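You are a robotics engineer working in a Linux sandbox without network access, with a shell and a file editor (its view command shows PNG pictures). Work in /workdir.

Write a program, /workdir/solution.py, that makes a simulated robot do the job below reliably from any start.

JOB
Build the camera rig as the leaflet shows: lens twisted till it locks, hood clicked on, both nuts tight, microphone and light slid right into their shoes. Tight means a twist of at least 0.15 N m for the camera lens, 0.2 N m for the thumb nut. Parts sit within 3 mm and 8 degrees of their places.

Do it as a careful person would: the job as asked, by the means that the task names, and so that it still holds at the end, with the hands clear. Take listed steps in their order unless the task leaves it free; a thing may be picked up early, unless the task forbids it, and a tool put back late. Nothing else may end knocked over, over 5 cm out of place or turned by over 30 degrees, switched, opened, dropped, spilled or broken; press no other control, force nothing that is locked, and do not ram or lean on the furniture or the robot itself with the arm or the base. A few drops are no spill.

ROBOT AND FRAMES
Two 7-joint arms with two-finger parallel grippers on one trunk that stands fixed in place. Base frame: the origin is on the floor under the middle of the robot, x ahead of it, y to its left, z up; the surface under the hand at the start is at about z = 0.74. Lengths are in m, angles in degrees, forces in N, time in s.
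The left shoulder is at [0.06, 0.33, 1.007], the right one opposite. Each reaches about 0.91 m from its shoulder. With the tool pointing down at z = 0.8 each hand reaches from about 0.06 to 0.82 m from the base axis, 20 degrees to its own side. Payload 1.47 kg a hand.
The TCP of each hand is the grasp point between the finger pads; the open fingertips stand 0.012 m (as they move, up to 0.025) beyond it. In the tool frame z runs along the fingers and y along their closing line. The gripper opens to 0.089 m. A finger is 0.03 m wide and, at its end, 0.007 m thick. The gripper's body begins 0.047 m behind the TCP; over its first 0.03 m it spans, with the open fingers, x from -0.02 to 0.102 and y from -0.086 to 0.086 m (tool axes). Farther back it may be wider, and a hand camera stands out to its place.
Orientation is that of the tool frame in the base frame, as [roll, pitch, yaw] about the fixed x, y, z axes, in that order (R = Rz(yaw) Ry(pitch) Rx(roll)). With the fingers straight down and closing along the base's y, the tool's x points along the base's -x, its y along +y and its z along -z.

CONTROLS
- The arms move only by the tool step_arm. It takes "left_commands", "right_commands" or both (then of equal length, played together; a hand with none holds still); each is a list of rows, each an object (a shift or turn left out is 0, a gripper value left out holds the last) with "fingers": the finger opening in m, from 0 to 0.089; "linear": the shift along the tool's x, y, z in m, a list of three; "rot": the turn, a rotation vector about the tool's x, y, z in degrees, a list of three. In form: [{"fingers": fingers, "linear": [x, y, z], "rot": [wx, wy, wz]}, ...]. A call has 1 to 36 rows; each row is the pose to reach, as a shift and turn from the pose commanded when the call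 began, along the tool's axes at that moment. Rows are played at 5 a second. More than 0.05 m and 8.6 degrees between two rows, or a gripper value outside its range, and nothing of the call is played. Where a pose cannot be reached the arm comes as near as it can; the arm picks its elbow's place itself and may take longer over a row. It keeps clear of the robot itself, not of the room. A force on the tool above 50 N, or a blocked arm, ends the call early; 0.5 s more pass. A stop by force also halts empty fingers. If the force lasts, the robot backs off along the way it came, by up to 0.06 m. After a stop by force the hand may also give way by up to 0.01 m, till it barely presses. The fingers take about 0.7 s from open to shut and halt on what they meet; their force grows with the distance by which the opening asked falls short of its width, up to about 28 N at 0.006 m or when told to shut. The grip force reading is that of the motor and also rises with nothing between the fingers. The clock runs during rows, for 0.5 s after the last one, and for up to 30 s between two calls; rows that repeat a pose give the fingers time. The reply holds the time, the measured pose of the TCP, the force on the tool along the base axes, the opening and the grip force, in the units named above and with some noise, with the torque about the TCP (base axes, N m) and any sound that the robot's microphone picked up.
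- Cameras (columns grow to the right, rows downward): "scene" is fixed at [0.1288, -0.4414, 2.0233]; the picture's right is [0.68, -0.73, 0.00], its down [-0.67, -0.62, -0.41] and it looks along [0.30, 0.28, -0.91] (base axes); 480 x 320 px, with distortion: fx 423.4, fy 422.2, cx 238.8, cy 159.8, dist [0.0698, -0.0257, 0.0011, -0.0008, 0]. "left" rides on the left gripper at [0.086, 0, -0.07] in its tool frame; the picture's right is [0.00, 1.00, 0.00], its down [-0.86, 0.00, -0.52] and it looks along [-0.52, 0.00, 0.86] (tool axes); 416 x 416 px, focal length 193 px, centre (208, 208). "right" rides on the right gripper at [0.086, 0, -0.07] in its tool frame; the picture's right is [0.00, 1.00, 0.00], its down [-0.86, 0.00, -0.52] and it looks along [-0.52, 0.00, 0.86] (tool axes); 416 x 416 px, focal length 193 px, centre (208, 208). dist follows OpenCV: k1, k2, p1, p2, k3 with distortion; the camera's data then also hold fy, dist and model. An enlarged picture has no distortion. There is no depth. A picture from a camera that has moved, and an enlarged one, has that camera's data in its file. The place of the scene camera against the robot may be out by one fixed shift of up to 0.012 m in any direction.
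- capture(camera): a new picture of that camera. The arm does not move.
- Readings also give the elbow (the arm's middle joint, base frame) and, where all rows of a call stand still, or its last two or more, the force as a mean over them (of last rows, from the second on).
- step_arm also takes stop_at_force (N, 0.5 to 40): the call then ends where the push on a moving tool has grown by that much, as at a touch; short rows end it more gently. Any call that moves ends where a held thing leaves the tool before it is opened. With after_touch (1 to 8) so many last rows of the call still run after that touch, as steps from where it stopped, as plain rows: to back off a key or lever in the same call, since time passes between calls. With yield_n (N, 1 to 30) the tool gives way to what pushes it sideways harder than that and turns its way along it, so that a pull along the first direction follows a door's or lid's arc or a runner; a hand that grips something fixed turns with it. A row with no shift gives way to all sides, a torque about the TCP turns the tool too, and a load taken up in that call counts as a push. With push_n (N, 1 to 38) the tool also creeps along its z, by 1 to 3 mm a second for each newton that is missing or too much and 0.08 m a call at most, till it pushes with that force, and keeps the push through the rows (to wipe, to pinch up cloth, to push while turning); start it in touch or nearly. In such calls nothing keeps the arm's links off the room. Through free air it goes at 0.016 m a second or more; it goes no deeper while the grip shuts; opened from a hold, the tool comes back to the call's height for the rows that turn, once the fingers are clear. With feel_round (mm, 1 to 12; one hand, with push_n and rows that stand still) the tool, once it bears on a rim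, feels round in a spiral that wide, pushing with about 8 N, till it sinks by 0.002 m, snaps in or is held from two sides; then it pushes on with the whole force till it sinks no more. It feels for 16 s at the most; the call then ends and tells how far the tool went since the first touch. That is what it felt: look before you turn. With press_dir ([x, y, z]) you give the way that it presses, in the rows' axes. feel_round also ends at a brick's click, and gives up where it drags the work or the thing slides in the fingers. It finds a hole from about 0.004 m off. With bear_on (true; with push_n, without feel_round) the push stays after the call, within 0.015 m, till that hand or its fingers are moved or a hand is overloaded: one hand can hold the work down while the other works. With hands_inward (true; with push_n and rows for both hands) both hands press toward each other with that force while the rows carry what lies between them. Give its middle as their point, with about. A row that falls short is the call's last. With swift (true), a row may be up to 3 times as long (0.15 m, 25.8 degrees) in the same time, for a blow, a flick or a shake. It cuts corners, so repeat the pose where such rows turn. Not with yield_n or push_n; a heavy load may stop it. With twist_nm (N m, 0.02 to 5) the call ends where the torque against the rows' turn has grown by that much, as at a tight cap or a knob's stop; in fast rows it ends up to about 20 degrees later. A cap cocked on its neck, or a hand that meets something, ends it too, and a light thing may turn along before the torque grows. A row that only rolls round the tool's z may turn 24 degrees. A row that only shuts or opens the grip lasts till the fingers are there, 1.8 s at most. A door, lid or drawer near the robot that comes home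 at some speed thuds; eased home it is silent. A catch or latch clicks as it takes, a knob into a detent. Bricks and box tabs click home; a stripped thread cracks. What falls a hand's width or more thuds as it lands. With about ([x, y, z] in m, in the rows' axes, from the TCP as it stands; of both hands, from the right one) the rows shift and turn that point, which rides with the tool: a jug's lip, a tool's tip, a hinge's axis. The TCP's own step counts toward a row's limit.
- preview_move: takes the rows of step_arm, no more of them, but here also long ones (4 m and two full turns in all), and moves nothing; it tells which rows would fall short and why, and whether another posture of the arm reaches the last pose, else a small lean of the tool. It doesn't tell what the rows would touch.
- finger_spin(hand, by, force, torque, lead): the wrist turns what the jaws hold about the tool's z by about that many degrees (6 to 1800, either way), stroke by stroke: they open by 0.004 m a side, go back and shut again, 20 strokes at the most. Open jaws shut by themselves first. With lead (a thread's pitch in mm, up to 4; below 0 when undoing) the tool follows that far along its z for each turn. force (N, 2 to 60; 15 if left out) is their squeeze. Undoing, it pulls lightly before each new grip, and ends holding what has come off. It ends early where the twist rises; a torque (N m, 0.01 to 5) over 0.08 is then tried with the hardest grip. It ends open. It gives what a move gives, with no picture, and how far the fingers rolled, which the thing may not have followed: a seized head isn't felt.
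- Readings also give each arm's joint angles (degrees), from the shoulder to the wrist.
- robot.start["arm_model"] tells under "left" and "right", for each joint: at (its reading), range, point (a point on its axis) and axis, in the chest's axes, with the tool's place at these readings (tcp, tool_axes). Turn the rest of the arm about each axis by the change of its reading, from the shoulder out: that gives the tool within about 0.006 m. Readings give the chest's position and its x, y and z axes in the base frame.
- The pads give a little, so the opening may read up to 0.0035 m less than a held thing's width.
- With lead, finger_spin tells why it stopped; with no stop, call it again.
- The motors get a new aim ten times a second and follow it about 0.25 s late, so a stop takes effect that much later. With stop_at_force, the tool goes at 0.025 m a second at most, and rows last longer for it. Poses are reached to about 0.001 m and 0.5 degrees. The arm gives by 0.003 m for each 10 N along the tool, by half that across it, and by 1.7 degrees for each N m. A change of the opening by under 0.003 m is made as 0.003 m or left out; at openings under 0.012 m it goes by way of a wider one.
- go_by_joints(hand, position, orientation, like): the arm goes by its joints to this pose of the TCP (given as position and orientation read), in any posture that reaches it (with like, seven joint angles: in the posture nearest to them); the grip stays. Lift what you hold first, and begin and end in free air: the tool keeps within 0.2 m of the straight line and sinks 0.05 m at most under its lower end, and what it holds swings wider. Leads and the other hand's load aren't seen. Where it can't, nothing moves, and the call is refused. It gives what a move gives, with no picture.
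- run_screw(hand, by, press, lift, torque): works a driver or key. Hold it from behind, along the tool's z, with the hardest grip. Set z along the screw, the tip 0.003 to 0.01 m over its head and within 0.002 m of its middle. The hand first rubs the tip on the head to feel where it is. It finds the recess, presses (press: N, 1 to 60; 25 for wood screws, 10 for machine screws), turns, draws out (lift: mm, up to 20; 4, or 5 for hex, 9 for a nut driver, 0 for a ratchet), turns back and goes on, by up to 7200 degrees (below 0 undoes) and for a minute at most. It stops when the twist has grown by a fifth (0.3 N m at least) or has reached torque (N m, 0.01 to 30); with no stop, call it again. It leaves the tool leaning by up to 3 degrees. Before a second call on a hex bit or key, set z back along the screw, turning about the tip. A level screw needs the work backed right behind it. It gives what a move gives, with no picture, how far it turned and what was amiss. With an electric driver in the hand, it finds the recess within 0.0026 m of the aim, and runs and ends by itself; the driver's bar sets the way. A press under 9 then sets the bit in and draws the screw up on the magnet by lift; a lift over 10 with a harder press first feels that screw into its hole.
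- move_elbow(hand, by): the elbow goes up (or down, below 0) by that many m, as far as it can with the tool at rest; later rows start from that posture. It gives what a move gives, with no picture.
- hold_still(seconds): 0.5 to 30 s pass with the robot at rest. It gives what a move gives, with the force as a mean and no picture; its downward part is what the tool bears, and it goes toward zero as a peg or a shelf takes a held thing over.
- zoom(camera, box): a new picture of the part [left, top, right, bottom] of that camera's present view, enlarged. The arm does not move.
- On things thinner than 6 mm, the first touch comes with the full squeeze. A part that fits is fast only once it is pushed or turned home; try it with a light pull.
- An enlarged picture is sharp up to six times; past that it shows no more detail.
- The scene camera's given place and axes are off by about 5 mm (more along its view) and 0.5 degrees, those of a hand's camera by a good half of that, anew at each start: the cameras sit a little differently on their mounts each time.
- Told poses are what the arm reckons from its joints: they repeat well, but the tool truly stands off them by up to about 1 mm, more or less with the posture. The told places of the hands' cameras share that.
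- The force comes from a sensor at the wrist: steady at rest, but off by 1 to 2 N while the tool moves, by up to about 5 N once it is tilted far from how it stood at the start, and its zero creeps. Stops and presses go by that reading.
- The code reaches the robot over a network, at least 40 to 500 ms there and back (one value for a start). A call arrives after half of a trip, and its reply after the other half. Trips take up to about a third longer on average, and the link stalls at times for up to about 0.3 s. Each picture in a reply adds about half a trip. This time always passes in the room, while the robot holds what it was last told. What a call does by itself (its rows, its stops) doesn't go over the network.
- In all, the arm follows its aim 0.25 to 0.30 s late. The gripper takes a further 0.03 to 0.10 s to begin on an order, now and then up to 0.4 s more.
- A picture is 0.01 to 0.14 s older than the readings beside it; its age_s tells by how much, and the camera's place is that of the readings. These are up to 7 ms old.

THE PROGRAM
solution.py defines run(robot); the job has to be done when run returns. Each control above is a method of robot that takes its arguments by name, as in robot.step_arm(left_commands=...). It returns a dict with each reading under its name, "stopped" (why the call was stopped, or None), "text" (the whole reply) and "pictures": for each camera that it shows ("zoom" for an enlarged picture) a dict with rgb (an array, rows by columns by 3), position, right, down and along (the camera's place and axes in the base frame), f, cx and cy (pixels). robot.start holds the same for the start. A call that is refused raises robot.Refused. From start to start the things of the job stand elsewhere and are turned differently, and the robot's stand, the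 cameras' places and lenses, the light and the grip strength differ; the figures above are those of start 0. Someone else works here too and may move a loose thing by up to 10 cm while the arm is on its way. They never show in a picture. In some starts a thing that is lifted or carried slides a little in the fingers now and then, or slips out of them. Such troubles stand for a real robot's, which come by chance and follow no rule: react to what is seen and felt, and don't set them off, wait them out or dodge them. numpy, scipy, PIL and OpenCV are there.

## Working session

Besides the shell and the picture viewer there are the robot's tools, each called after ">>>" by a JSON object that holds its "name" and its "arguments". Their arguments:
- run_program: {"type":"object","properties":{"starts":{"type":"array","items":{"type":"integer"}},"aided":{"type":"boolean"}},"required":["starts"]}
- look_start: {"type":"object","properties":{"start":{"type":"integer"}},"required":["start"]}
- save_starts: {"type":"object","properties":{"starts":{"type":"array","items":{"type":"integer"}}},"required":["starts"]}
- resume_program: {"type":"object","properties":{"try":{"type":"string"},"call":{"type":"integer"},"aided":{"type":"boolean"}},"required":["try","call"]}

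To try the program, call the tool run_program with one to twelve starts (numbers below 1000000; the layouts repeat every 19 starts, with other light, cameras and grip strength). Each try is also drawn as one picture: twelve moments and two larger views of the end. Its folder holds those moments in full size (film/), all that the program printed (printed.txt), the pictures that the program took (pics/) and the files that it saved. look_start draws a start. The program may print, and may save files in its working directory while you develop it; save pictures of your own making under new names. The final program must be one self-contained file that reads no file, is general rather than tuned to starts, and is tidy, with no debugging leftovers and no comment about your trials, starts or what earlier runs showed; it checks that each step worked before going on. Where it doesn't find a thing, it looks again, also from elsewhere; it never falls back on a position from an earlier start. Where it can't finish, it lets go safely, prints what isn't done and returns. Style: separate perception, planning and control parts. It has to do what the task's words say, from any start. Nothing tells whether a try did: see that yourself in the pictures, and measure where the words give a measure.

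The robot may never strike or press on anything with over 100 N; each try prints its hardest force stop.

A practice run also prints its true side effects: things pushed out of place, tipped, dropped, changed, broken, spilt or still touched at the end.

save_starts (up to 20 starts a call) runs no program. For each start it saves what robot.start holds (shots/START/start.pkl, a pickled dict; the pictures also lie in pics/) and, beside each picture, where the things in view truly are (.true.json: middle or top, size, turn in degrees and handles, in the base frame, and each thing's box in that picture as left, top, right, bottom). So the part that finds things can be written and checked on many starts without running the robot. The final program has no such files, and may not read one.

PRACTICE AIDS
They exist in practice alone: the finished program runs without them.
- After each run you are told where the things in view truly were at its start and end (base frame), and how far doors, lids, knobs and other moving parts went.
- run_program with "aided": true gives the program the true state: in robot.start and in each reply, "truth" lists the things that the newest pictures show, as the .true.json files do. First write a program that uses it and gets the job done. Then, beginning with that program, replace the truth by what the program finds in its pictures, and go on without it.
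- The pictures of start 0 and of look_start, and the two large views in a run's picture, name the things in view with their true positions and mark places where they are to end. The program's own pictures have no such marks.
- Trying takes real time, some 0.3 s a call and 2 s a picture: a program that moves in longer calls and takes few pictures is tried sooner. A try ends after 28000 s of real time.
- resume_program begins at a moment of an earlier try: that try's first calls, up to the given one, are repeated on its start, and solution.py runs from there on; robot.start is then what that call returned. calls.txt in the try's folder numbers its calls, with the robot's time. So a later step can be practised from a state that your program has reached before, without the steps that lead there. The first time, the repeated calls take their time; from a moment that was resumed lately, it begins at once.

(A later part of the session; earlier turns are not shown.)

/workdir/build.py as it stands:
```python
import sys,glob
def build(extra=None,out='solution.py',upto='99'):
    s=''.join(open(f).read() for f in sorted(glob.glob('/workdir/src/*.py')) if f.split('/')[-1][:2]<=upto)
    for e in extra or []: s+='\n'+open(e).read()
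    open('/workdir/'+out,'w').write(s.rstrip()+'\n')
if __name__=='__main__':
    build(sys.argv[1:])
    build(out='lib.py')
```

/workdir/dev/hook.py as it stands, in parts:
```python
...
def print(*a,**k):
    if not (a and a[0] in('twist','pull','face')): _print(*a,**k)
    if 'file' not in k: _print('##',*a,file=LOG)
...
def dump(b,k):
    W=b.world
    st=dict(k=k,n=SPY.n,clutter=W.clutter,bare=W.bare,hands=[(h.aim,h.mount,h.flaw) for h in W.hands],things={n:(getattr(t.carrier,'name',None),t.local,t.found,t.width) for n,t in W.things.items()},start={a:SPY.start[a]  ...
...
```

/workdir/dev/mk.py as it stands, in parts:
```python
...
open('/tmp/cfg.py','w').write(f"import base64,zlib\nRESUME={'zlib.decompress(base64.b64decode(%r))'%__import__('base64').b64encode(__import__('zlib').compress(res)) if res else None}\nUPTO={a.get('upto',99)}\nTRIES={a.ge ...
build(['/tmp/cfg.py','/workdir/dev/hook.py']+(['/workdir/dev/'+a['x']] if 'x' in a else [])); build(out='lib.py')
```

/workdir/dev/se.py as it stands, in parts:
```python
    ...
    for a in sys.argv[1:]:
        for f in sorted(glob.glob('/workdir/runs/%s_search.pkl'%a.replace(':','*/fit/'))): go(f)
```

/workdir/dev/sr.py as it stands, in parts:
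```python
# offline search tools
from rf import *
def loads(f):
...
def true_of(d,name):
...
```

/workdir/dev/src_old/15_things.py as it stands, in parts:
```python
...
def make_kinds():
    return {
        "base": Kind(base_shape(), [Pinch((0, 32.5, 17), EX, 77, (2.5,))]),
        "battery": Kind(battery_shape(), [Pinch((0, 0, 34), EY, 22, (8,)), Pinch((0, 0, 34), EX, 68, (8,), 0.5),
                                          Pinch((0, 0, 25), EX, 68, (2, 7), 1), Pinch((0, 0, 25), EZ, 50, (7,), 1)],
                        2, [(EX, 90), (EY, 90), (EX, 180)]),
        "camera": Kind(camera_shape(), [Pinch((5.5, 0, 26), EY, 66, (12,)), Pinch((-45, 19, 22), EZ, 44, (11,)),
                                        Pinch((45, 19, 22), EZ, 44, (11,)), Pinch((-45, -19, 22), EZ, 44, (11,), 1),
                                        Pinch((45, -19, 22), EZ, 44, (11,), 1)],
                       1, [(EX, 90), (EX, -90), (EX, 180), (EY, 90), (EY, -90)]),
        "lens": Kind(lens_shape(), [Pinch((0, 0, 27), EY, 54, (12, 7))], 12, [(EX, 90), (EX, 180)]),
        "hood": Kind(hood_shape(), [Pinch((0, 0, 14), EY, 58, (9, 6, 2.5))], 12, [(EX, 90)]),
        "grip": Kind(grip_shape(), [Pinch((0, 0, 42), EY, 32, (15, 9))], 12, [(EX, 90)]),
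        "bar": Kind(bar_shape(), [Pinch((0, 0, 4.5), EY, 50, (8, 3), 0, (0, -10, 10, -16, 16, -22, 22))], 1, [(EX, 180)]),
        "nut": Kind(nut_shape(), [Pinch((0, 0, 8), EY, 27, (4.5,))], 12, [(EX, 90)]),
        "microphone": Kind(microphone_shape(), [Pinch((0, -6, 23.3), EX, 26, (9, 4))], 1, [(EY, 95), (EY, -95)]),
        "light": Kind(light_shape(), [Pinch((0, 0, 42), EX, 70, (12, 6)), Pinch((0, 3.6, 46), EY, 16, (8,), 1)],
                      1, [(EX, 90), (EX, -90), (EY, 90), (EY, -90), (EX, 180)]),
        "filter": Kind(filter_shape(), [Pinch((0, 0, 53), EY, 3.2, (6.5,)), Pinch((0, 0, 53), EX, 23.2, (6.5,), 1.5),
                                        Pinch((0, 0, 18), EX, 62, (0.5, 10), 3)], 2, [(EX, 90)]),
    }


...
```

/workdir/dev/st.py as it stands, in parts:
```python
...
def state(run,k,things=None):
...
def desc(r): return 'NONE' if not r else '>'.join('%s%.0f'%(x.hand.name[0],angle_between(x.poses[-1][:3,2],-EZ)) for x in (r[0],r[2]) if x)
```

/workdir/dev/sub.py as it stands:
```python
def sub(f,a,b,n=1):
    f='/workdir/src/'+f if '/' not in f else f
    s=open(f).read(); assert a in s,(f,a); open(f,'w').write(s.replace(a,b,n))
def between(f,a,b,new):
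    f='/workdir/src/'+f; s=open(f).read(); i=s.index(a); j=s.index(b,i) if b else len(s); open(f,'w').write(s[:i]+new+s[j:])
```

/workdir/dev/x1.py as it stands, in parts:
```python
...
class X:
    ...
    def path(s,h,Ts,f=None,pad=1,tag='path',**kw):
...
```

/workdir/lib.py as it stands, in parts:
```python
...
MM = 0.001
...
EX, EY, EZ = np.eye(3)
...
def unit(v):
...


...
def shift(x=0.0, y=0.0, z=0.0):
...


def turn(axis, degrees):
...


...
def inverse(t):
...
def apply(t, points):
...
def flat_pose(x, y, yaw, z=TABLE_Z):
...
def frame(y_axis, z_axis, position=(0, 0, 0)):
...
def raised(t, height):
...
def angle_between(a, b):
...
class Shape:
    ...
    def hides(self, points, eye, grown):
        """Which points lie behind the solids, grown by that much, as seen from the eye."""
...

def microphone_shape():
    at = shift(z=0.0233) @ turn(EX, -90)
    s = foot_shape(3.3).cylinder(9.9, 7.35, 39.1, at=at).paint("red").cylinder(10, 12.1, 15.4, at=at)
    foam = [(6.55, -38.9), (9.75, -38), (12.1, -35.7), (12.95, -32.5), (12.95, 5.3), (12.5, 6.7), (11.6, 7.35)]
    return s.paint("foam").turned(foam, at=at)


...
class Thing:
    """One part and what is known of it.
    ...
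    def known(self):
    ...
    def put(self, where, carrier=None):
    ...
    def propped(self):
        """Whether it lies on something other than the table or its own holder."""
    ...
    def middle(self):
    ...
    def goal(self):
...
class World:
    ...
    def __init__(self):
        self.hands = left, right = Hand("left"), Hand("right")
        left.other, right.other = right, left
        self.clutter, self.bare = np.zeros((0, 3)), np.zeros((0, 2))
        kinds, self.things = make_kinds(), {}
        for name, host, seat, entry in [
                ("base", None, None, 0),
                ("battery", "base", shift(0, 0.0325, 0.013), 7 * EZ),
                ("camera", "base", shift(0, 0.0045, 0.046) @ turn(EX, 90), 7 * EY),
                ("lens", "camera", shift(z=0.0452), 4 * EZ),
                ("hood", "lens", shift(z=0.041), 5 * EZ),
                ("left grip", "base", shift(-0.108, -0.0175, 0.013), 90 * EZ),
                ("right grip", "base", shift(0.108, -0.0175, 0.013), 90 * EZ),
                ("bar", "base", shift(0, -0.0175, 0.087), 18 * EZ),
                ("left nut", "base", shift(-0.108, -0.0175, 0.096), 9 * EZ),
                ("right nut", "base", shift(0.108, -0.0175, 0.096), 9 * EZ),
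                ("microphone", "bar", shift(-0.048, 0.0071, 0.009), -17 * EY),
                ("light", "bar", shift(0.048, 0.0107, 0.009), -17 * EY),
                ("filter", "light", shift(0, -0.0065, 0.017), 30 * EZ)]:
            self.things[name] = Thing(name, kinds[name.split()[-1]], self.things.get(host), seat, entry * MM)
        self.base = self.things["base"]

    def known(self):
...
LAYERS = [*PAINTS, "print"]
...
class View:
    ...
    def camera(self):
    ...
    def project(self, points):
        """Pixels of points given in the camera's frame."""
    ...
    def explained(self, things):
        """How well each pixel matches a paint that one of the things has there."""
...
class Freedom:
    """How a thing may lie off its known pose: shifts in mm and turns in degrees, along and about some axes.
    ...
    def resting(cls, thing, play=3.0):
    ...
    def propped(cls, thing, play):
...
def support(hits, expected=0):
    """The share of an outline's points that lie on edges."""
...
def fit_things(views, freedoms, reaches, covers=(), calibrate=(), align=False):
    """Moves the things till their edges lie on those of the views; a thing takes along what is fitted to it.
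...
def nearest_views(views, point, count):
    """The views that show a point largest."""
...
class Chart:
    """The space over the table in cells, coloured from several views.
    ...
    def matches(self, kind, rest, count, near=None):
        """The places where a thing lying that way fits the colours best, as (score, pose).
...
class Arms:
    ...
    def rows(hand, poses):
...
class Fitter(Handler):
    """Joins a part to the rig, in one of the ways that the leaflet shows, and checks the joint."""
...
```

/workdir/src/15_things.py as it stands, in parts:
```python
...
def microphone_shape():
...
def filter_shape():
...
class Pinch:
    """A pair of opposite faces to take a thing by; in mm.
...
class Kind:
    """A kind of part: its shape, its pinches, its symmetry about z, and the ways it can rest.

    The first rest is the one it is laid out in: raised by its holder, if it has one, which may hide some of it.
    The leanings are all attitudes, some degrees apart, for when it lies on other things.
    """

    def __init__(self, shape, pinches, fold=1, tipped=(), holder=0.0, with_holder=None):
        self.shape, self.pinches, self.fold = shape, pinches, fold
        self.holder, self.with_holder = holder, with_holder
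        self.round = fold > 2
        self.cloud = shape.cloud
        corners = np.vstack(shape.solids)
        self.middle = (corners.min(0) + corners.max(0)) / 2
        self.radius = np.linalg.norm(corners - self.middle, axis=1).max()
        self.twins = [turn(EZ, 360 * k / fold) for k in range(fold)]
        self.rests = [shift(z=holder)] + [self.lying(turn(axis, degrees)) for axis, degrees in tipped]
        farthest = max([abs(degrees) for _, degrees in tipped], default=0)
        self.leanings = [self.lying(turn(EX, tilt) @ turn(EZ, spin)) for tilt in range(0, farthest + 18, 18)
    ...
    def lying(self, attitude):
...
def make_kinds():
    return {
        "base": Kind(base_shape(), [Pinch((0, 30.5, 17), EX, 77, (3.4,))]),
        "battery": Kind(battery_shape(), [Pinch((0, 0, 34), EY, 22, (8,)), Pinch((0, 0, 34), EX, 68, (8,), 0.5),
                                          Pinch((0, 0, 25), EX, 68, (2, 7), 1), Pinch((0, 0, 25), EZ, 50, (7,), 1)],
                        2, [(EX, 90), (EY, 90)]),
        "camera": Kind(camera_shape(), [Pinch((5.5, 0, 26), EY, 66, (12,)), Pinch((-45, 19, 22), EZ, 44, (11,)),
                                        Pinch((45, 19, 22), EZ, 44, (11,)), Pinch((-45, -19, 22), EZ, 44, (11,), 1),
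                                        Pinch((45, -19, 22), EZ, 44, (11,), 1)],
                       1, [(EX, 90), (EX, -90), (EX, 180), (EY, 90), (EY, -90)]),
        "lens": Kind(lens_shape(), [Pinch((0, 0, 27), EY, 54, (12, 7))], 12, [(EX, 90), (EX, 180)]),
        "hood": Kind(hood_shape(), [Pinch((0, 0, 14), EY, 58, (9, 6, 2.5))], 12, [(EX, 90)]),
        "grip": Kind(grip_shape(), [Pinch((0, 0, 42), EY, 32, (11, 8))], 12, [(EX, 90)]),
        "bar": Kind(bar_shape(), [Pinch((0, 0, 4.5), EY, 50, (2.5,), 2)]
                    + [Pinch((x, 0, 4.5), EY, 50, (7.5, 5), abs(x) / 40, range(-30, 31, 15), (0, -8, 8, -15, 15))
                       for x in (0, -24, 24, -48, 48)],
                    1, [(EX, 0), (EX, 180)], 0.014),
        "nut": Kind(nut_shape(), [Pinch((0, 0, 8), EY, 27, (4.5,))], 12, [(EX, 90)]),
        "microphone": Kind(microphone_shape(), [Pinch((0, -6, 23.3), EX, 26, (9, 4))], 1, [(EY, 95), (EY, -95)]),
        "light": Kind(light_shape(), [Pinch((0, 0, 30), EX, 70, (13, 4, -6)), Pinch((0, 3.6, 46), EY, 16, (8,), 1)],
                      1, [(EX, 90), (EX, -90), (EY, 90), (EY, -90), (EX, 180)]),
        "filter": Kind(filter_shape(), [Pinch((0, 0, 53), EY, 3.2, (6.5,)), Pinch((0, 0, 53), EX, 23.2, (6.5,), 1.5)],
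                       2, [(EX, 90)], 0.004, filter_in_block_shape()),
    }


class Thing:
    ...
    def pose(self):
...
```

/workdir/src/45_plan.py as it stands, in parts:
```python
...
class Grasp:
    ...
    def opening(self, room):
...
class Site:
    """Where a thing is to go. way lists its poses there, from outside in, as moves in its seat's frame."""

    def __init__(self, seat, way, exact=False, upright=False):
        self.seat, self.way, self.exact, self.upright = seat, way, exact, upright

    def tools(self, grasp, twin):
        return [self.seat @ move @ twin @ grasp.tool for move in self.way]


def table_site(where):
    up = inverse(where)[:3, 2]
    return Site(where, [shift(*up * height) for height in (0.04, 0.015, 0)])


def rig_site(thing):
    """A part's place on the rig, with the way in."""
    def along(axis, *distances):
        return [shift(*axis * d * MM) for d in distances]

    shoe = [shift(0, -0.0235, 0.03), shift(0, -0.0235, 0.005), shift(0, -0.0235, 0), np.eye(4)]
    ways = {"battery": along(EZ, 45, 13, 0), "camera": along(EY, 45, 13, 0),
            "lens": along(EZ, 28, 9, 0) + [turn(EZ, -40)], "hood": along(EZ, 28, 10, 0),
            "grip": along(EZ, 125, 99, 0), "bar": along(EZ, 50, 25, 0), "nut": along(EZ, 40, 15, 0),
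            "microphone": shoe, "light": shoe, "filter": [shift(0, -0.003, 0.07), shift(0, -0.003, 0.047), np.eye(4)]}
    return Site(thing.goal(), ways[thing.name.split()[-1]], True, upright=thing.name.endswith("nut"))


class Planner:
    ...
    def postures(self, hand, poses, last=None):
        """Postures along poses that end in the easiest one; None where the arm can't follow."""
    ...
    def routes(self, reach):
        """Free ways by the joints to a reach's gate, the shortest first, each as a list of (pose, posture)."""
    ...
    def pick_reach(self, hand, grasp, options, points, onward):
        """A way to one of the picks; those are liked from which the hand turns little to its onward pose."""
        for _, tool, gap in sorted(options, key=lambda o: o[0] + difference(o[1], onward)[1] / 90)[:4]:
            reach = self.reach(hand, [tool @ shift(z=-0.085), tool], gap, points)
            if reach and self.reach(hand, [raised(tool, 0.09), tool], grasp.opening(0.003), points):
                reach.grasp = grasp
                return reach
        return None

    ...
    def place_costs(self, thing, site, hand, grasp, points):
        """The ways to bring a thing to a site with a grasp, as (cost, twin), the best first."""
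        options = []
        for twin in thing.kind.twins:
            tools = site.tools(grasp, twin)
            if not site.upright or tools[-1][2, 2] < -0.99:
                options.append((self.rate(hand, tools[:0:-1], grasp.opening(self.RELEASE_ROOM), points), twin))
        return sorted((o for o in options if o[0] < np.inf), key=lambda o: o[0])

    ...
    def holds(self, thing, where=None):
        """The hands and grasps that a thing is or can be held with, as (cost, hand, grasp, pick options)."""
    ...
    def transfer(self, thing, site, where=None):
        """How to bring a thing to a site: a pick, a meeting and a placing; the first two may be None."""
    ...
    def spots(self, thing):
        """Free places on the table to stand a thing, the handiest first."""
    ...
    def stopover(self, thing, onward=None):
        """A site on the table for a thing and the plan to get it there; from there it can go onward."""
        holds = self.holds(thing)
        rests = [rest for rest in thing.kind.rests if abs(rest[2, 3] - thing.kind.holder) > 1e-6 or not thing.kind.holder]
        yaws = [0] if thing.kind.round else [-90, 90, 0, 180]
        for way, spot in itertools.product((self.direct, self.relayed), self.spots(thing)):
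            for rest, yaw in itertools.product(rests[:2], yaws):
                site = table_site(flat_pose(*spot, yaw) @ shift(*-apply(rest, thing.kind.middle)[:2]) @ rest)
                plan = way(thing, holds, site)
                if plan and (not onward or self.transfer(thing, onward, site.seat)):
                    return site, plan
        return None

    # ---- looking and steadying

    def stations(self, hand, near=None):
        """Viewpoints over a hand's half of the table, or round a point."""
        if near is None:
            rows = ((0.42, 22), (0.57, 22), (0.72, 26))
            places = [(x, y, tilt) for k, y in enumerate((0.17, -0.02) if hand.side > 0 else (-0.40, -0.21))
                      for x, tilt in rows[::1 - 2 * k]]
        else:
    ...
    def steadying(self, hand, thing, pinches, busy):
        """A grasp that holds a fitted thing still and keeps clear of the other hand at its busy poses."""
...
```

```bash
cd /workdir; grep -h "plan hood" runs/039*/log.txt runs/04*/log.txt | cut -c1-220; grep -c "held still" runs/042*/log.txt; cat dev/tp.py
```

```text
       plan hood [('right', 'tilt 30', 'tcp', array([ 7.59,  0.  , 27.14]), 'gap 76'), ('right', 'tilt 60', 'tcp', array([ 7.59,  0.  , 27.14]), 'gap 67')] False
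       plan hood [('left', 'tilt 30', 'tcp', array([ 7.59,  0.  , 27.14]), 'gap 76'), ('left', 'tilt 64', 'tcp', array([ 7.59,  0.  , 27.14]), 'gap 67')] False
       plan hood [('left', 'tilt 30', 'tcp', array([ 7.59,  0.  , 27.14]), 'gap 76'), ('left', 'tilt 64', 'tcp', array([ 7.59,  0.  , 27.14]), 'gap 67')] False
       plan hood [('left', 'tilt 30', 'tcp', array([ 7.59,  0.  , 27.14]), 'gap 76'), ('left', 'tilt 60', 'tcp', array([ 7.59,  0.  , 27.14]), 'gap 67')] False
       plan hood [('left', 'tilt 30', 'tcp', array([ 7.59,  0.  , 27.14]), 'gap 76'), ('left', 'tilt 64', 'tcp', array([ 7.59,  0.  , 27.14]), 'gap 67')] False
       plan hood [('left', 'tilt 30', 'tcp', array([ 7.59,  0.  , 27.14]), 'gap 76'), ('left', 'tilt 64', 'tcp', array([ 7.59,  0.  , 27.14]), 'gap 67')] False
       plan hood [('left', 'tilt 30', 'tcp', array([ 7.59,  0.  , 27.14]), 'gap 76'), ('left', 'tilt 64', 'tcp', array([ 7.59,  0.  , 27.14]), 'gap 67')] False
       plan hood [('left', 'tilt 30', 'tcp', array([ 7.59,  0.  , 27.14]), 'gap 76'), ('left', 'tilt 64', 'tcp', array([ 7.59,  0.  , 27.14]), 'gap 67')] False
       plan hood [('left', 'tilt 30', 'tcp', array([ 7.59,  0.  , 27.14]), 'gap 76'), ('left', 'tilt 64', 'tcp', array([ 7.59,  0.  , 27.14]), 'gap 67')] False
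       plan hood [('right', 'tilt 30', 'tcp', array([ 7.59,  0.  , 27.14]), 'gap 76'), ('right', 'tilt 60', 'tcp', array([ 7.59,  0.  , 27.14]), 'gap 67')] False
       plan hood [('left', 'tilt 15', 'tcp', array([ 3.15,  0.  , 25.76]), 'gap 76'), ('left', 'tilt 75', 'tcp', array([ 3.15,  0.  , 25.76]), 'gap 67')] False
       plan hood [('left', 'tilt 30', 'tcp', array([ 7.59,  0.  , 27.14]), 'gap 76'), ('left', 'tilt 64', 'tcp', array([ 7.59,  0.  , 27.14]), 'gap 67')] False
       plan hood [('left', 'tilt 30', 'tcp', array([ 7.59,  0.  , 27.14]), 'gap 76'), ('left', 'tilt 64', 'tcp', array([ 7.59,  0.  , 27.14]), 'gap 67')] False
       plan hood [('left', 'tilt 30', 'tcp', array([ 7.59,  0.  , 27.14]), 'gap 76'), ('left', 'tilt 65', 'tcp', array([ 7.59,  0.  , 27.14]), 'gap 67')] False
       plan hood [('left', 'tilt 30', 'tcp', array([ 7.59,  0.  , 27.14]), 'gap 76'), ('left', 'tilt 65', 'tcp', array([ 7.59,  0.  , 27.14]), 'gap 67')] False
       plan hood [('left', 'tilt 30', 'tcp', array([ 7.59,  0.  , 27.14]), 'gap 76'), ('left', 'tilt 60', 'tcp', array([ 7.59,  0.  , 27.14]), 'gap 67')] False
       plan hood [('left', 'tilt 30', 'tcp', array([ 7.59,  0.  , 27.14]), 'gap 76'), ('left', 'tilt 65', 'tcp', array([ 7.59,  0.  , 27.14]), 'gap 67')] False
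       plan hood [('left', 'tilt 30', 'tcp', array([ 7.59,  0.  , 27.14]), 'gap 76'), ('left', 'tilt 65', 'tcp', array([ 7.59,  0.  , 27.14]), 'gap 67')] False
       plan hood [('left', 'tilt 0', 'tcp', array([12.17,  0.  , 14.  ]), 'gap 76'), ('left', 'tilt 0', 'tcp', array([12.17,  0.  , 14.  ]), 'gap 67')] False
       plan hood [('left', 'tilt 4', 'tcp', array([33.27, -0.74,  7.08]), 'gap 65')] False
       plan hood [('left', 'tilt 0', 'tcp', array([12.17,  0.  , 14.  ]), 'gap 76'), ('left', 'tilt 0', 'tcp', array([12.17,  0.  , 14.  ]), 'gap 67')] False
       plan hood [('left', 'tilt 0', 'tcp', array([11.46, -0.97, 14.37]), 'gap 65')] False
       plan hood [('left', 'tilt 0', 'tcp', array([11.47, -1.05, 14.32]), 'gap 65')] False
       plan hood [('right', 'tilt 30', 'tcp', array([ 7.59,  0.  , 27.14]), 'gap 76'), ('right', 'tilt 60', 'tcp', array([ 7.59,  0.  , 27.14]), 'gap 67')] False
       plan hood [('left', 'tilt 0', 'tcp', array([12.17,  0.  , 14.  ]), 'gap 76'), ('left', 'tilt 0', 'tcp', array([12.17,  0.  , 14.  ]), 'gap 67')] False
       plan hood [('left', 'tilt 3', 'tcp', array([12.17,  0.  , 14.  ]), 'gap 76'), ('left', 'tilt 1', 'tcp', array([12.17,  0.  , 14.  ]), 'gap 67')] False
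       plan hood [('left', 'tilt 1', 'tcp', array([12.24,  0.5 , 12.58]), 'gap 66')] False
       plan hood [('left', 'tilt 30', 'tcp', array([ 7.59,  0.  , 27.14]), 'gap 76'), ('left', 'tilt 65', 'tcp', array([ 7.59,  0.  , 27.14]), 'gap 67')] False
       plan hood [('left', 'tilt 1', 'tcp', array([12.17,  0.  , 14.  ]), 'gap 76'), ('left', 'tilt 0', 'tcp', array([12.17,  0.  , 14.  ]), 'gap 67')] False
       plan hood [('left', 'tilt 0', 'tcp', array([12.17,  0.  , 14.  ]), 'gap 76'), ('left', 'tilt 0', 'tcp', array([12.17,  0.  , 14.  ]), 'gap 67')] False
       plan hood [('left', 'tilt 0', 'tcp', array([13.95, -0.07, 13.37]), 'gap 65')] False
       plan hood [('left', 'tilt 0', 'tcp', array([14.04, -0.07, 13.26]), 'gap 65')] False
       plan hood [('left', 'tilt 15', 'tcp', array([ 3.15,  0.  , 25.76]), 'gap 76'), ('left', 'tilt 75', 'tcp', array([ 3.15,  0.  , 25.76]), 'gap 67')] False
       plan hood [('left', 'tilt 75', 'tcp', array([ 3.37, -0.88, 26.  ]), 'gap 67')] False
       plan hood [('left', 'tilt 45', 'tcp', array([10.73,  0.  , 24.73]), 'gap 76'), ('left', 'tilt 45', 'tcp', array([10.73,  0.  , 24.73]), 'gap 67')] False
       plan hood [('left', 'tilt 0', 'tcp', array([12.17,  0.  , 14.  ]), 'gap 76'), ('left', 'tilt 0', 'tcp', array([12.17,  0.  , 14.  ]), 'gap 67')] False
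       plan hood [('left', 'tilt 0', 'tcp', array([11.83, -0.85, 13.59]), 'gap 66')] False
       plan hood [('right', 'tilt 30', 'tcp', array([ 7.59,  0.  , 27.14]), 'gap 76'), ('right', 'tilt 64', 'tcp', array([ 7.59,  0.  , 27.14]), 'gap 67')] False
       plan hood [('right', 'tilt 30', 'tcp', array([ 7.59,  0.  , 27.14]), 'gap 76'), ('right', 'tilt 64', 'tcp', array([ 7.59,  0.  , 27.14]), 'gap 67')] False
       plan hood [('right', 'tilt 30', 'tcp', array([ 7.59,  0.  , 27.14]), 'gap 76'), ('right', 'tilt 60', 'tcp', array([ 7.59,  0.  , 27.14]), 'gap 67')] False
       plan hood [('left', 'tilt 0', 'tcp', array([12.17,  0.  , 14.  ]), 'gap 76'), ('left', 'tilt 0', 'tcp', array([12.17,  0.  , 14.  ]), 'gap 67')] False
       plan hood [('right', 'tilt 0', 'tcp', array([12.17,  0.  , 14.  ]), 'gap 76'), ('right', 'tilt 0', 'tcp', array([12.17,  0.  , 14.  ]), 'gap 67')] False
       plan hood [('right', 'tilt 0', 'tcp', array([12.99, -0.1 , 14.86]), 'gap 65')] False
       plan hood [('right', 'tilt 0', 'tcp', array([12.18,  0.12, 14.81]), 'gap 65')] False
       plan hood [('left', 'tilt 30', 'tcp', array([ 7.59,  0.  , 27.14]), 'gap 76'), ('left', 'tilt 64', 'tcp', array([ 7.59,  0.  , 27.14]), 'gap 67')] False
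runs/042_start20/log.txt:0
runs/042_start22/log.txt:4
runs/042_start24/log.txt:3
runs/042_start25/log.txt:4
runs/042_start26/log.txt:2
runs/042_start27/log.txt:0
runs/042_start29/log.txt:4
runs/042_start30/log.txt:0
from ds import *
from lay import truth
def world(n):
    st=pickle.load(open(f'/workdir/shots/{n}/start.pkl','rb')); W=World(); tr=truth(n); set_truth(W,tr)
    class R: start=st
    Arms(R,W.hands); Eyes(R,W); P=Planner(W,st)
    for h in W.hands: h.joints=P.homes[h].joints; h.pose=h.aim=P.homes[h].poses[0]
    cl=np.vstack([t.cloud() for t in W.known()]); foot=cl[:,0].max()+0.02
    y, height = np.meshgrid(np.arange(-0.8, 0.5, 0.012), np.arange(0, 0.28, 0.01))
    pts=[np.column_stack([foot + 0.7 * height.ravel(), y.ravel(), TABLE_Z + height.ravel()])]
    for t in tr:
        if 'sail' in t['name']: pts.append(apply(flat_pose(*t['centre'][:2],t['yaw']),Shape().box((-25,25),(-66,66),(0,75)).cloud))
    W.clutter=np.vstack(pts)
    W.bare=np.mgrid[cl[:,0].min():foot:0.0025,cl[:,1].min():cl[:,1].max():0.0025].reshape(2,-1).T
    return W,P
def desc(r): return 'NONE' if not r else '>'.join('%s%.0f'%(x.hand.name[0],angle_between(x.poses[-1][:3,2],-EZ)) for x in (r[0],r[2]))
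if __name__=='__main__':
  for n in map(int,sys.argv[1:]):
    W,P=world(n); out=[]; t00=time.time()
    b=W.base
    out.append('cal%d,%d'%tuple(len(list(P.calibration_tour(h))) for h in W.hands)+' st%d,%d'%tuple(len(list(P.stations(h))) for h in W.hands))
    if b.pose[0,1]<0:
        s=table_site(b.pose@turn(EZ,180)); out.append('base '+desc(P.transfer(b,s))); b.put(s.seat)
    for t in list(W.things.values())[1:]:
        if t.name=='lens':
            for li in (P.in_the_way,P.hemmed_in):
                for u in li():
                    f=P.stopover(u); out.append('[aside %s %s]'%(u.name,f and desc(f[1])))
                    if f: u.put(f[0].seat); W.pair_up()
        W.pair_up()
        if t.known:
            t0=time.time(); site=rig_site(t)
            r=P.transfer(t,site); x=desc(r)
            if not r:
                f=P.stopover(t,site); x='via(%s)'%(f and desc(f[1]))
            if r and t.name=='hood':
                pl=r[2]; h=pl.hand; h.pose=pl.poses[2]; h.joints=P.postures(h,pl.poses)[-1]; h.gap=0.057
                s=P.steadying(h.other,W.things['camera'],Fitter.CAMERA_HOLDS,[pl.poses[-1]]); x+=' hold%s'%(s and round(angle_between(s.poses[-1][:3,2],-EZ)))
                h.joints=P.homes[h].joints
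            dt=time.time()-t0
            out.append('%s %s%s'%(t.name.split()[-1][:4],x,'(%.0fs)'%dt if dt>6 else ''))
        t.put(t.goal(),t.host)
    print(n,'|'.join(out),'%.0fs'%(time.time()-t00),flush=True)
```

```bash
cd /workdir; cat > /tmp/e.py <<'EOF'
import sys; sys.path.insert(0,'/workdir/dev')
from sub import *
sub('45_plan.py','''    """Where a thing is to go. way lists its poses there, from outside in, as moves in its seat's frame."""

    def __init__(self, seat, way, exact=False, upright=False):
        self.seat, self.way, self.exact, self.upright = seat, way, exact, upright
''','''    """Where a thing is to go.

    way lists its poses there, from outside in, as moves in its seat's frame. slants is the span of angles
    that the tool may make with the seat's z.
    """

    def __init__(self, seat, way, exact=False, slants=(0, 180)):
        self.seat, self.way, self.exact, self.slants = seat, way, exact, slants
''')
sub('45_plan.py','''    return Site(thing.goal(), ways[thing.name.split()[-1]], True, upright=thing.name.endswith("nut"))
''','''    kind = thing.name.split()[-1]
    return Site(thing.goal(), ways[kind], True, {"nut": (0, 8), "hood": (20, 52)}.get(kind, (0, 180)))
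''')
sub('45_plan.py','''            if not site.upright or tools[-1][2, 2] < -0.99:
''','''            if site.slants[0] <= angle_between(tools[-1][:3, 2], -site.seat[:3, 2]) <= site.slants[1]:
''')
EOF
python3 /tmp/e.py
cat > dev/hd.py <<'EOF'
# hood on its rim: plans and steadying
from st import *
rng=np.random.default_rng(0)
for run in sys.argv[1:]:
    W,P=state(run,5); t=W.things['hood']; out=[]
    for k in range(6):
        t.put(t.pose); sp=P.spots(t); sp=sp[rng.integers(len(sp))]
        if k: t.put(flat_pose(*sp,rng.uniform(0,360))@t.kind.rests[1])
        t0=time.time(); site=rig_site(t); r=P.transfer(t,site); x=desc(r)
        if not r:
            f=P.stopover(t,site); x='via(%s)'%(f and desc(f[1]))
        else:
            pl=r[2]; h=pl.hand; h.pose=pl.poses[2]; h.joints=P.postures(h,pl.poses)[-1]; h.gap=0.057
            s=P.steadying(h.other,W.things['camera'],Fitter.CAMERA_HOLDS,[pl.poses[-1]]); x+=' hold%s'%(s and round(angle_between(s.poses[-1][:3,2],-EZ)))
            if s: x+=' route%s'%bool(next(P.routes(s),None))
            h.joints=P.homes[h].joints
        out.append(x+' %.0fs'%(time.time()-t0))
    print(run,' | '.join(out),flush=True)
EOF
cd dev; (timeout 550 python3 hd.py 042_start22 042_start24 042_start25 042_start26 > /tmp/a.txt 2>&1 &) ; sleep 3; timeout 540 python3 hd.py 042_start29 042_start20 042_start27 042_start30; sleep 5; cat /tmp/a.txt
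```

```text
042_start29 r30>r60 hold15 routeTrue 3s | l45>l52 hold15 routeTrue 4s | l45>l52 hold15 routeTrue 3s | l45>l52 hold15 routeTrue 4s | r45>r52 hold15 routeTrue 5s | l45>l52 hold15 routeTrue 6s
042_start20 l30>l65 hold15 routeTrue 3s | r45>r52 hold15 routeTrue 6s | l45>l52 hold15 routeTrue 3s | l45>l52 hold15 routeTrue 4s | l45>l52 hold15 routeTrue 5s | r45>r52 hold15 routeTrue 5s
042_start27 r30>r64 hold15 routeTrue 3s | r45>r52 hold15 routeTrue 3s | l45>l52 hold15 routeTrue 4s | r45>r52 hold15 routeTrue 3s | r45>r52 hold15 routeTrue 4s | r45>r52 hold15 routeTrue 4s
042_start30 l30>l64 hold15 routeTrue 3s | via(r15>r15) 17s | l45>l45 hold15 routeTrue 5s | l45>l45 hold15 routeTrue 4s | l45>l45 hold15 routeTrue 4s | via(r15>r15) 16s
042_start22 l30>l65 hold15 routeTrue 3s | l45>l52 hold15 routeTrue 4s | l45>l52 hold15 routeTrue 3s | r45>r52 hold15 routeTrue 5s | r45>r52 hold15 routeTrue 3s | r45>r52 hold15 routeTrue 4s
042_start24 r30>r60 hold15 routeTrue 3s | l45>l45 hold15 routeTrue 4s | via(r0>r0) 13s | r60>r60 hold15 routeTrue 4s | via(r0>r0) 17s | via(r0>r0) 16s
042_start25 l30>l65 hold15 routeTrue 4s | r45>r53 hold15 routeTrue 3s | l45>l53 hold15 routeTrue 4s | r45>r53 hold15 routeTrue 4s | r45>r53 hold15 routeTrue 3s | r45>r53 hold15 routeTrue 3s
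```

```bash
cd /workdir; cat > dev/ex.py <<'EOF'
# every kind in every rest at random places: is there a plan?
from st import *
rng=np.random.default_rng(int(sys.argv[2]))
K={'battery':1,'camera':2,'lens':4,'hood':5,'left grip':6,'bar':8,'left nut':9,'microphone':11,'light':12,'filter':13}
runs=sys.argv[1].split(',')
for name in (sys.argv[3].split(',') if len(sys.argv)>3 else K):
  for i in range(9):
    out=[]
    for run in runs:
        W,P=state(run,K[name]); t=W.things[name]
        if i>=len(t.kind.rests) or i==0: break
        t.put(t.pose); sp=P.spots(t)
        if not sp: out.append('nospot'); continue
        sp=sp[rng.integers(len(sp))]
        t.put(flat_pose(*sp,rng.uniform(0,360))@t.kind.rests[i])
        t0=time.time(); site=rig_site(t); r=P.transfer(t,site); x=desc(r)
        if not r:
            f=P.stopover(t,site); x='via(%s)'%(f and desc(f[1]))
        out.append(x+' %.0fs'%(time.time()-t0))
    if out: print(name,i,' | '.join(out),flush=True)
EOF
cd dev; ls ../runs/041_start0/*.pkl ../runs/041_start16/*.pkl | tr '\n' ' '; (timeout 570 python3 ex.py 041_start0,041_start16,041_start17 1 "battery,camera,lens,left grip,left nut" > /tmp/a.txt 2>&1 &) ; sleep 3; timeout 560 python3 ex.py 041_start0,041_start16,041_start17 1 "microphone,light,filter,bar"; sleep 5; cat /tmp/a.txt
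```

```text
../runs/041_start0/state01.pkl ../runs/041_start0/state02.pkl ../runs/041_start0/state03.pkl ../runs/041_start0/state04.pkl ../runs/041_start0/state05.pkl ../runs/041_start0/state06.pkl ../runs/041_start0/state07.pkl ../runs/041_start0/state08.pkl ../runs/041_start0/state09.pkl ../runs/041_start0/state10.pkl ../runs/041_start0/state11.pkl ../runs/041_start0/state12.pkl ../runs/041_start0/state13.pkl ../runs/041_start0/state14.pkl ../runs/041_start16/state00.pkl ../runs/041_start16/state01.pkl ../runs/041_start16/state02.pkl ../runs/041_start16/state03.pkl ../runs/041_start16/state04.pkl ../runs/041_start16/state05.pkl ../runs/041_start16/state06.pkl ../runs/041_start16/state07.pkl ../runs/041_start16/state08.pkl ../runs/041_start16/state09.pkl ../runs/041_start16/state10.pkl ../runs/041_start16/state11.pkl ../runs/041_start16/state12.pkl ../runs/041_start16/state13.pkl ../runs/041_start16/state14.pkl microphone 1 via(None) 10s | via(None) 10s | via(None) 11s
microphone 2 via(None) 10s | via(None) 9s | via(None) 10s
light 1 r60>r30 1s | l0>r0 5s | l0>r0 6s
light 2 l45>l45 1s | r60>r30 1s | l45>l45 1s
light 3 r60>r30 0s | via(None) 18s | r45>r45 0s
light 4 r60>l75 2s | r45>r45 0s | via(None) 372s
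light 5 r30>l15 3s | l30>r15 2s | r15>l30 2s
filter 1 via(None) 1s | via(None) 1s | via(None) 1s
bar 1 nospot | nospot | nospot
bar 2 nospot | nospot | nospot
battery 1 l0>r0 3s | r0>l30 3s | r30>r60 2s
battery 2 r45>l15 4s | r60>r30 1s | via(r45>r45) 6s
camera 1 nospot | r15>r15 1s | r0>r0 1s
camera 2 nospot | l15>r15 1s | l15>r15 1s
camera 3 nospot | r0>l15 1s | r0>l15 2s
camera 4 nospot | r60>r30 1s | r15>l15 3s
camera 5 nospot | r0>l15 1s | r15>l15 1s
lens 1 l30>l48 2s | l15>l18 2s | r15>r42 3s
lens 2 via(r60>r30) 10s | via(r60>r30) 9s | via(r60>r30) 9s
left grip 1 r30>r60 3s | l15>l75 4s | r30>r60 4s
left nut 1 via(None) 32s | via(None) 27s | via(None) 27s
```

```bash
cd /workdir; cat > /tmp/e.py <<'EOF'
import sys; sys.path.insert(0,'/workdir/dev')
from sub import *
sub('15_things.py','''    The leanings are all attitudes, some degrees apart, for when it lies on other things.
    """

    def __init__(self, shape, pinches, fold=1, tipped=(), holder=0.0, with_holder=None):
        self.shape, self.pinches, self.fold = shape, pinches, fold
        self.holder, self.with_holder = holder, with_holder
''','''    The leanings are all attitudes, some degrees apart, for when it lies on other things. Let go on the
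    table with a lean of up to righting, it comes to stand by itself.
    """

    def __init__(self, shape, pinches, fold=1, tipped=(), holder=0.0, with_holder=None, righting=0):
        self.shape, self.pinches, self.fold = shape, pinches, fold
        self.holder, self.with_holder, self.righting = holder, with_holder, righting
''')
sub('15_things.py','''(4.5,))], 12, [(EX, 90)]),
        "microphone": Kind(microphone_shape(), [Pinch((0, -6, 23.3), EX, 26, (9, 4))], 1, [(EY, 95), (EY, -95)]),
''','''(4.5,))], 12, [(EX, 90)], righting=30),
        "microphone": Kind(microphone_shape(), [Pinch((0, -6, 23.3), EX, 26, (9, 4)), Pinch((0, 31, 23.3), EZ, 20, (7,), 2),
                                                Pinch((0, 0, 23.3), EY, 78, (8, 3), 3)],
                           1, [(EY, 95), (EY, -95)]),
''')
sub('15_things.py','''        "filter": Kind(filter_shape(), [Pinch((0, 0, 53), EY, 3.2, (6.5,)), Pinch((0, 0, 53), EX, 23.2, (6.5,), 1.5)],
''','''        "filter": Kind(filter_shape(), [Pinch((0, 0, 53), EY, 3.2, (6.5,)), Pinch((0, 0, 53), EX, 23.2, (6.5,), 1.5),
                                        Pinch((0, 0, 20), EX, 61.8, (1.9,), 2, (-90, 90))],
''')
sub('45_plan.py','''def table_site(where):
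    up = inverse(where)[:3, 2]
    return Site(where, [shift(*up * height) for height in (0.04, 0.015, 0)])
''','''def table_site(where, lean=np.eye(4)):
    up = inverse(where)[:3, 2]
    return Site(where, [shift(*up * height) @ lean for height in (0.04, 0.015, 0)])
''')
sub('45_plan.py','''[raised(tool, 0.09), tool], grasp.opening(0.003)''','''[raised(tool, 0.09), raised(tool, 0.002)], grasp.opening(0.003)''')
between('45_plan.py','''        holds = self.holds(thing)
        rests = [rest''','''    # ---- looking and steadying''','''        holds, kind = self.holds(thing), thing.kind
        rests = [rest for rest in kind.rests if abs(rest[2, 3] - kind.holder) > 1e-6 or not kind.holder][:2]
        rests += [rest for rest in kind.rests[2:] if angle_between(rest[2, :3], thing.pose[2, :3]) < 20]
        stands = [(rest, np.eye(4)) for rest in rests]
        if kind.righting:
            stands[1] = rests[0], shift(*kind.middle * (1, 1, 0)) @ kind.lying(turn(EX, kind.righting))
        for way, spot in itertools.product((self.direct, self.relayed), self.spots(thing)):
            for (rest, lean), yaw in itertools.product(stands, [0] if kind.round else [-90, 90, 0, 180]):
                site = table_site(flat_pose(*spot, yaw) @ shift(*-apply(rest, kind.middle)[:2]) @ rest, lean)
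                plan = way(thing, holds, site)
                if plan and (not onward or self.transfer(thing, onward, site.seat)):
                    return site, plan
        return None

''')
EOF
python3 /tmp/e.py; sed -i 's/shift(\*kind.middle \* (1, 1, 0)) @ kind.lying/kind.lying/' src/45_plan.py
cd dev; (timeout 570 python3 ex.py 041_start0,041_start16,041_start17 1 "left nut,filter" > /tmp/a.txt 2>&1 &) ; sleep 3; timeout 560 python3 ex.py 041_start0,041_start16,041_start17 1 "microphone,light"; sleep 5; cat /tmp/a.txt
```

```text
microphone 1 l35>l60 1s | l50>l45 1s | l35>l60 1s
microphone 2 r5>l15 2s | r5>l15 2s | l5>r15 2s
light 1 l0>r0 3s | l0>r0 2s | l0>r0 3s
light 2 l45>l45 1s | r60>r30 1s | l45>l45 1s
light 3 r60>r30 0s | via(None) 20s | r45>r45 0s
light 4 r60>l75 2s | r45>r45 0s | via(None) 379s
light 5 r30>l15 3s | l30>r15 2s | r15>l30 2s
left nut 1 via(l30>l30) 8s | via(r30>r30) 5s | via(l30>l30) 7s
filter 1 l0>r0 1s | l0>r0 1s | l0>r0 1s
```

```bash
cd /workdir; python3 - <<'EOF'
import sys; sys.path.insert(0,'/workdir/dev')
from sub import *
sub('15_things.py','''Pinch((0, 31, 23.3), EZ, 20, (7,), 2),
                                                Pinch((0, 0, 23.3), EY, 78, (8, 3), 3)],''','''Pinch((0, 31, 23.3), EZ, 20, (7,), 2)],''')
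EOF
cd dev; cat sv.py | head -50; ls ../runs/*/fit/*_search.pkl | wc -l;  ls ../runs/*/fit/*_search.pkl | sed 's/.*runs.//; s/.fit./:/; s/_search.pkl//' | tr '\n' ' '; timeout 200 python3 ex.py 041_start0,041_start16,041_start17 2 "microphone"
```

```text
# survey views of a run, offline
from sr import *
import json
def survey_views(run):
    D=glob.glob('/workdir/runs/%s'%run)[0]; st=pickle.load(open(sorted(glob.glob(D+'/state*.pkl'))[0],'rb'))
    for h,v in zip(W.hands,st['hands']): h.aim,h.mount,h.flaw=v
    H={h.name:h for h in W.hands}; views=[]; tints(D)
    for n,(c,l,fo,w) in st['things'].items(): t=W.things[n]; t.carrier=None; t.local,t.found=l,fo
    for f in sorted(glob.glob(D+'/pics/0*.json'))[3:15]:
        j=json.load(open(f)); hn=f[:-5].split('_')[-1]
        pic=dict(j); pic['rgb']=cv2.imread(f[:-4]+'png')[...,::-1].copy()
        at=camera_pose(pic)@inverse(H[hn].mount); views.append(View(pic,H[hn],[(gripper_shape(0.088),at)]))
    return views
35
039_start11:073 039_start11:470 039_start12:073 039_start13:141 039_start13:582 039_start13:608 039_start13:620 039_start13:646 039_start2:089 039_start2:394 039_start2:452 039_start4:465 039_start8:142 041_start16:166 041_start17:213 041_start18:098 042_start20:075 042_start20:377 042_start22:243 042_start24:184 042_start24:269 042_start24:314 042_start25:182 042_start25:248 042_start26:131 042_start26:205 042_start26:326 042_start27:187 042_start27:459 042_start27:533 042_start27:559 042_start29:193 042_start30:073 042_start30:203 042_start30:410 microphone 1 l5>r15 1s | r5>l15 1s | r5>l15 1s
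microphone 2 r5>l15 2s | l5>r15 1s | r5>l15 1s
```

```bash
cd /workdir/dev; cat > sc.py <<'EOF'
# all candidates of a search with their measures
from sr import *
np.set_printoptions(precision=0)
def measures(views,thing,covers,ex):
    shape, m, e = thing.shape, [], []
    inside = shape.cloud + 2 * MM * unit(thing.kind.middle - shape.cloud)
    for view in views:
        eye, points = view.camera[:3, 3], apply(thing.pose, inside)
        crossings = shape.crossings(inside, apply(inverse(thing.pose), eye))
        points += crossings.max(1, keepdims=True) * (eye - points)
        pixels = view.project(apply(inverse(view.camera), points))
        shown = view.holds(pixels) & crossings.any(1)
        for other, at in view.grippers + [(t.shape, t.pose) for t in covers if t is not thing]:
            shown &= ~other.hides(apply(inverse(at), points), apply(inverse(at), eye), MM)
        paints = np.array([LAYERS.index(p) for p in shape.paints])[crossings.argmax(1)]
        px=tuple(pixels[shown, ::-1].round().astype(int).T)
        m.append(view.paints[(paints[shown], *px)]); e.append(np.maximum(ex[view],view.paints[0])[px])
    m=np.concatenate(m); e=np.concatenate(e)
    return support(m),support(m*(1-e)),support((1-m)*e),len(m)/len(views)/len(inside)
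def go(f):
    d,views=loads(f); t=W.things[d['thing']]; t.last_seen=t.middle(); t0=time.time(); others=W.known()
    c=Chart(views,others); ex={v:v.explained(others) for v in views}; rows=[]
    def fits_in(where):
        cloud = apply(where, t.kind.cloud[::5])
        return sum(other.shape.holds(apply(inverse(other.pose), cloud)).mean() for other in others)
    tru=true_of(d,t.name)[-4:]
    groups={'rest':[x for r in t.kind.rests for x in c.matches(t.kind,r,14)],'near':[x for r in t.kind.leanings for x in c.matches(t.kind,r,3,t.last_seen)]}
    if t.host and t.host.known:
        s=rig_site(t); groups['rig']=[(1,s.seat@shift(*t.entry*k)) for k in (0,0.5,1,1.4)]
    for g,cs in groups.items():
        cs.sort(key=lambda c:-c[0]); trial=Thing(t.name,t.kind)
        for score,where in itertools.islice((x for x in cs if g=='rig' or fits_in(x[1])<0.1),16):
            trial.put(where); vs=nearest_views(views,trial.middle(),4)
            if not vs or score<0.12: continue
            if g=='near': fit_things(vs,[Freedom.propped(trial,10)],(9,7,5,4),others)
            hits=fit_things(vs,[Freedom.resting(trial,5) if g!='rig' else Freedom.propped(trial,3)],(7,5,3,2,2)[2*(g=='near'):],others)[trial]
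            e=min([np.linalg.norm(u['centre']-trial.middle()) for u in tru] or [9])
            rows.append((g,score,support(hits),*measures(vs,trial,others,ex),fits_in(trial.pose),e*1000,angle_between(trial.pose[:3,2],EZ),tru[-1].get('tilt') if tru else None,trial.pose))
    pickle.dump((t.name,rows),open('/tmp/sc_%s.pkl'%f[14:-11].replace('/fit/','_'),'wb')); print(f[14:],len(rows),'%.0fs'%(time.time()-t0),flush=True)
if __name__=='__main__':
    fs=sorted(glob.glob('/workdir/runs/*/fit/*_search.pkl'))[int(sys.argv[1])::2]
    for f in fs:
        try: go(f)
        except Exception as e: print(f,repr(e))
EOF
export OMP_NUM_THREADS=1; (timeout 1500 python3 sc.py 0 > /tmp/a.txt 2>&1 &) ; sleep 3; timeout 570 python3 sc.py 1 | tail -3; tail -3 /tmp/a.txt
```

```text
042_start27/fit/533_search.pkl 36 14s
042_start29/fit/193_search.pkl 36 6s
042_start30/fit/203_search.pkl 36 8s
042_start26/fit/326_search.pkl 26 5s
042_start27/fit/459_search.pkl 24 11s
042_start27/fit/559_search.pkl 36 18s
```

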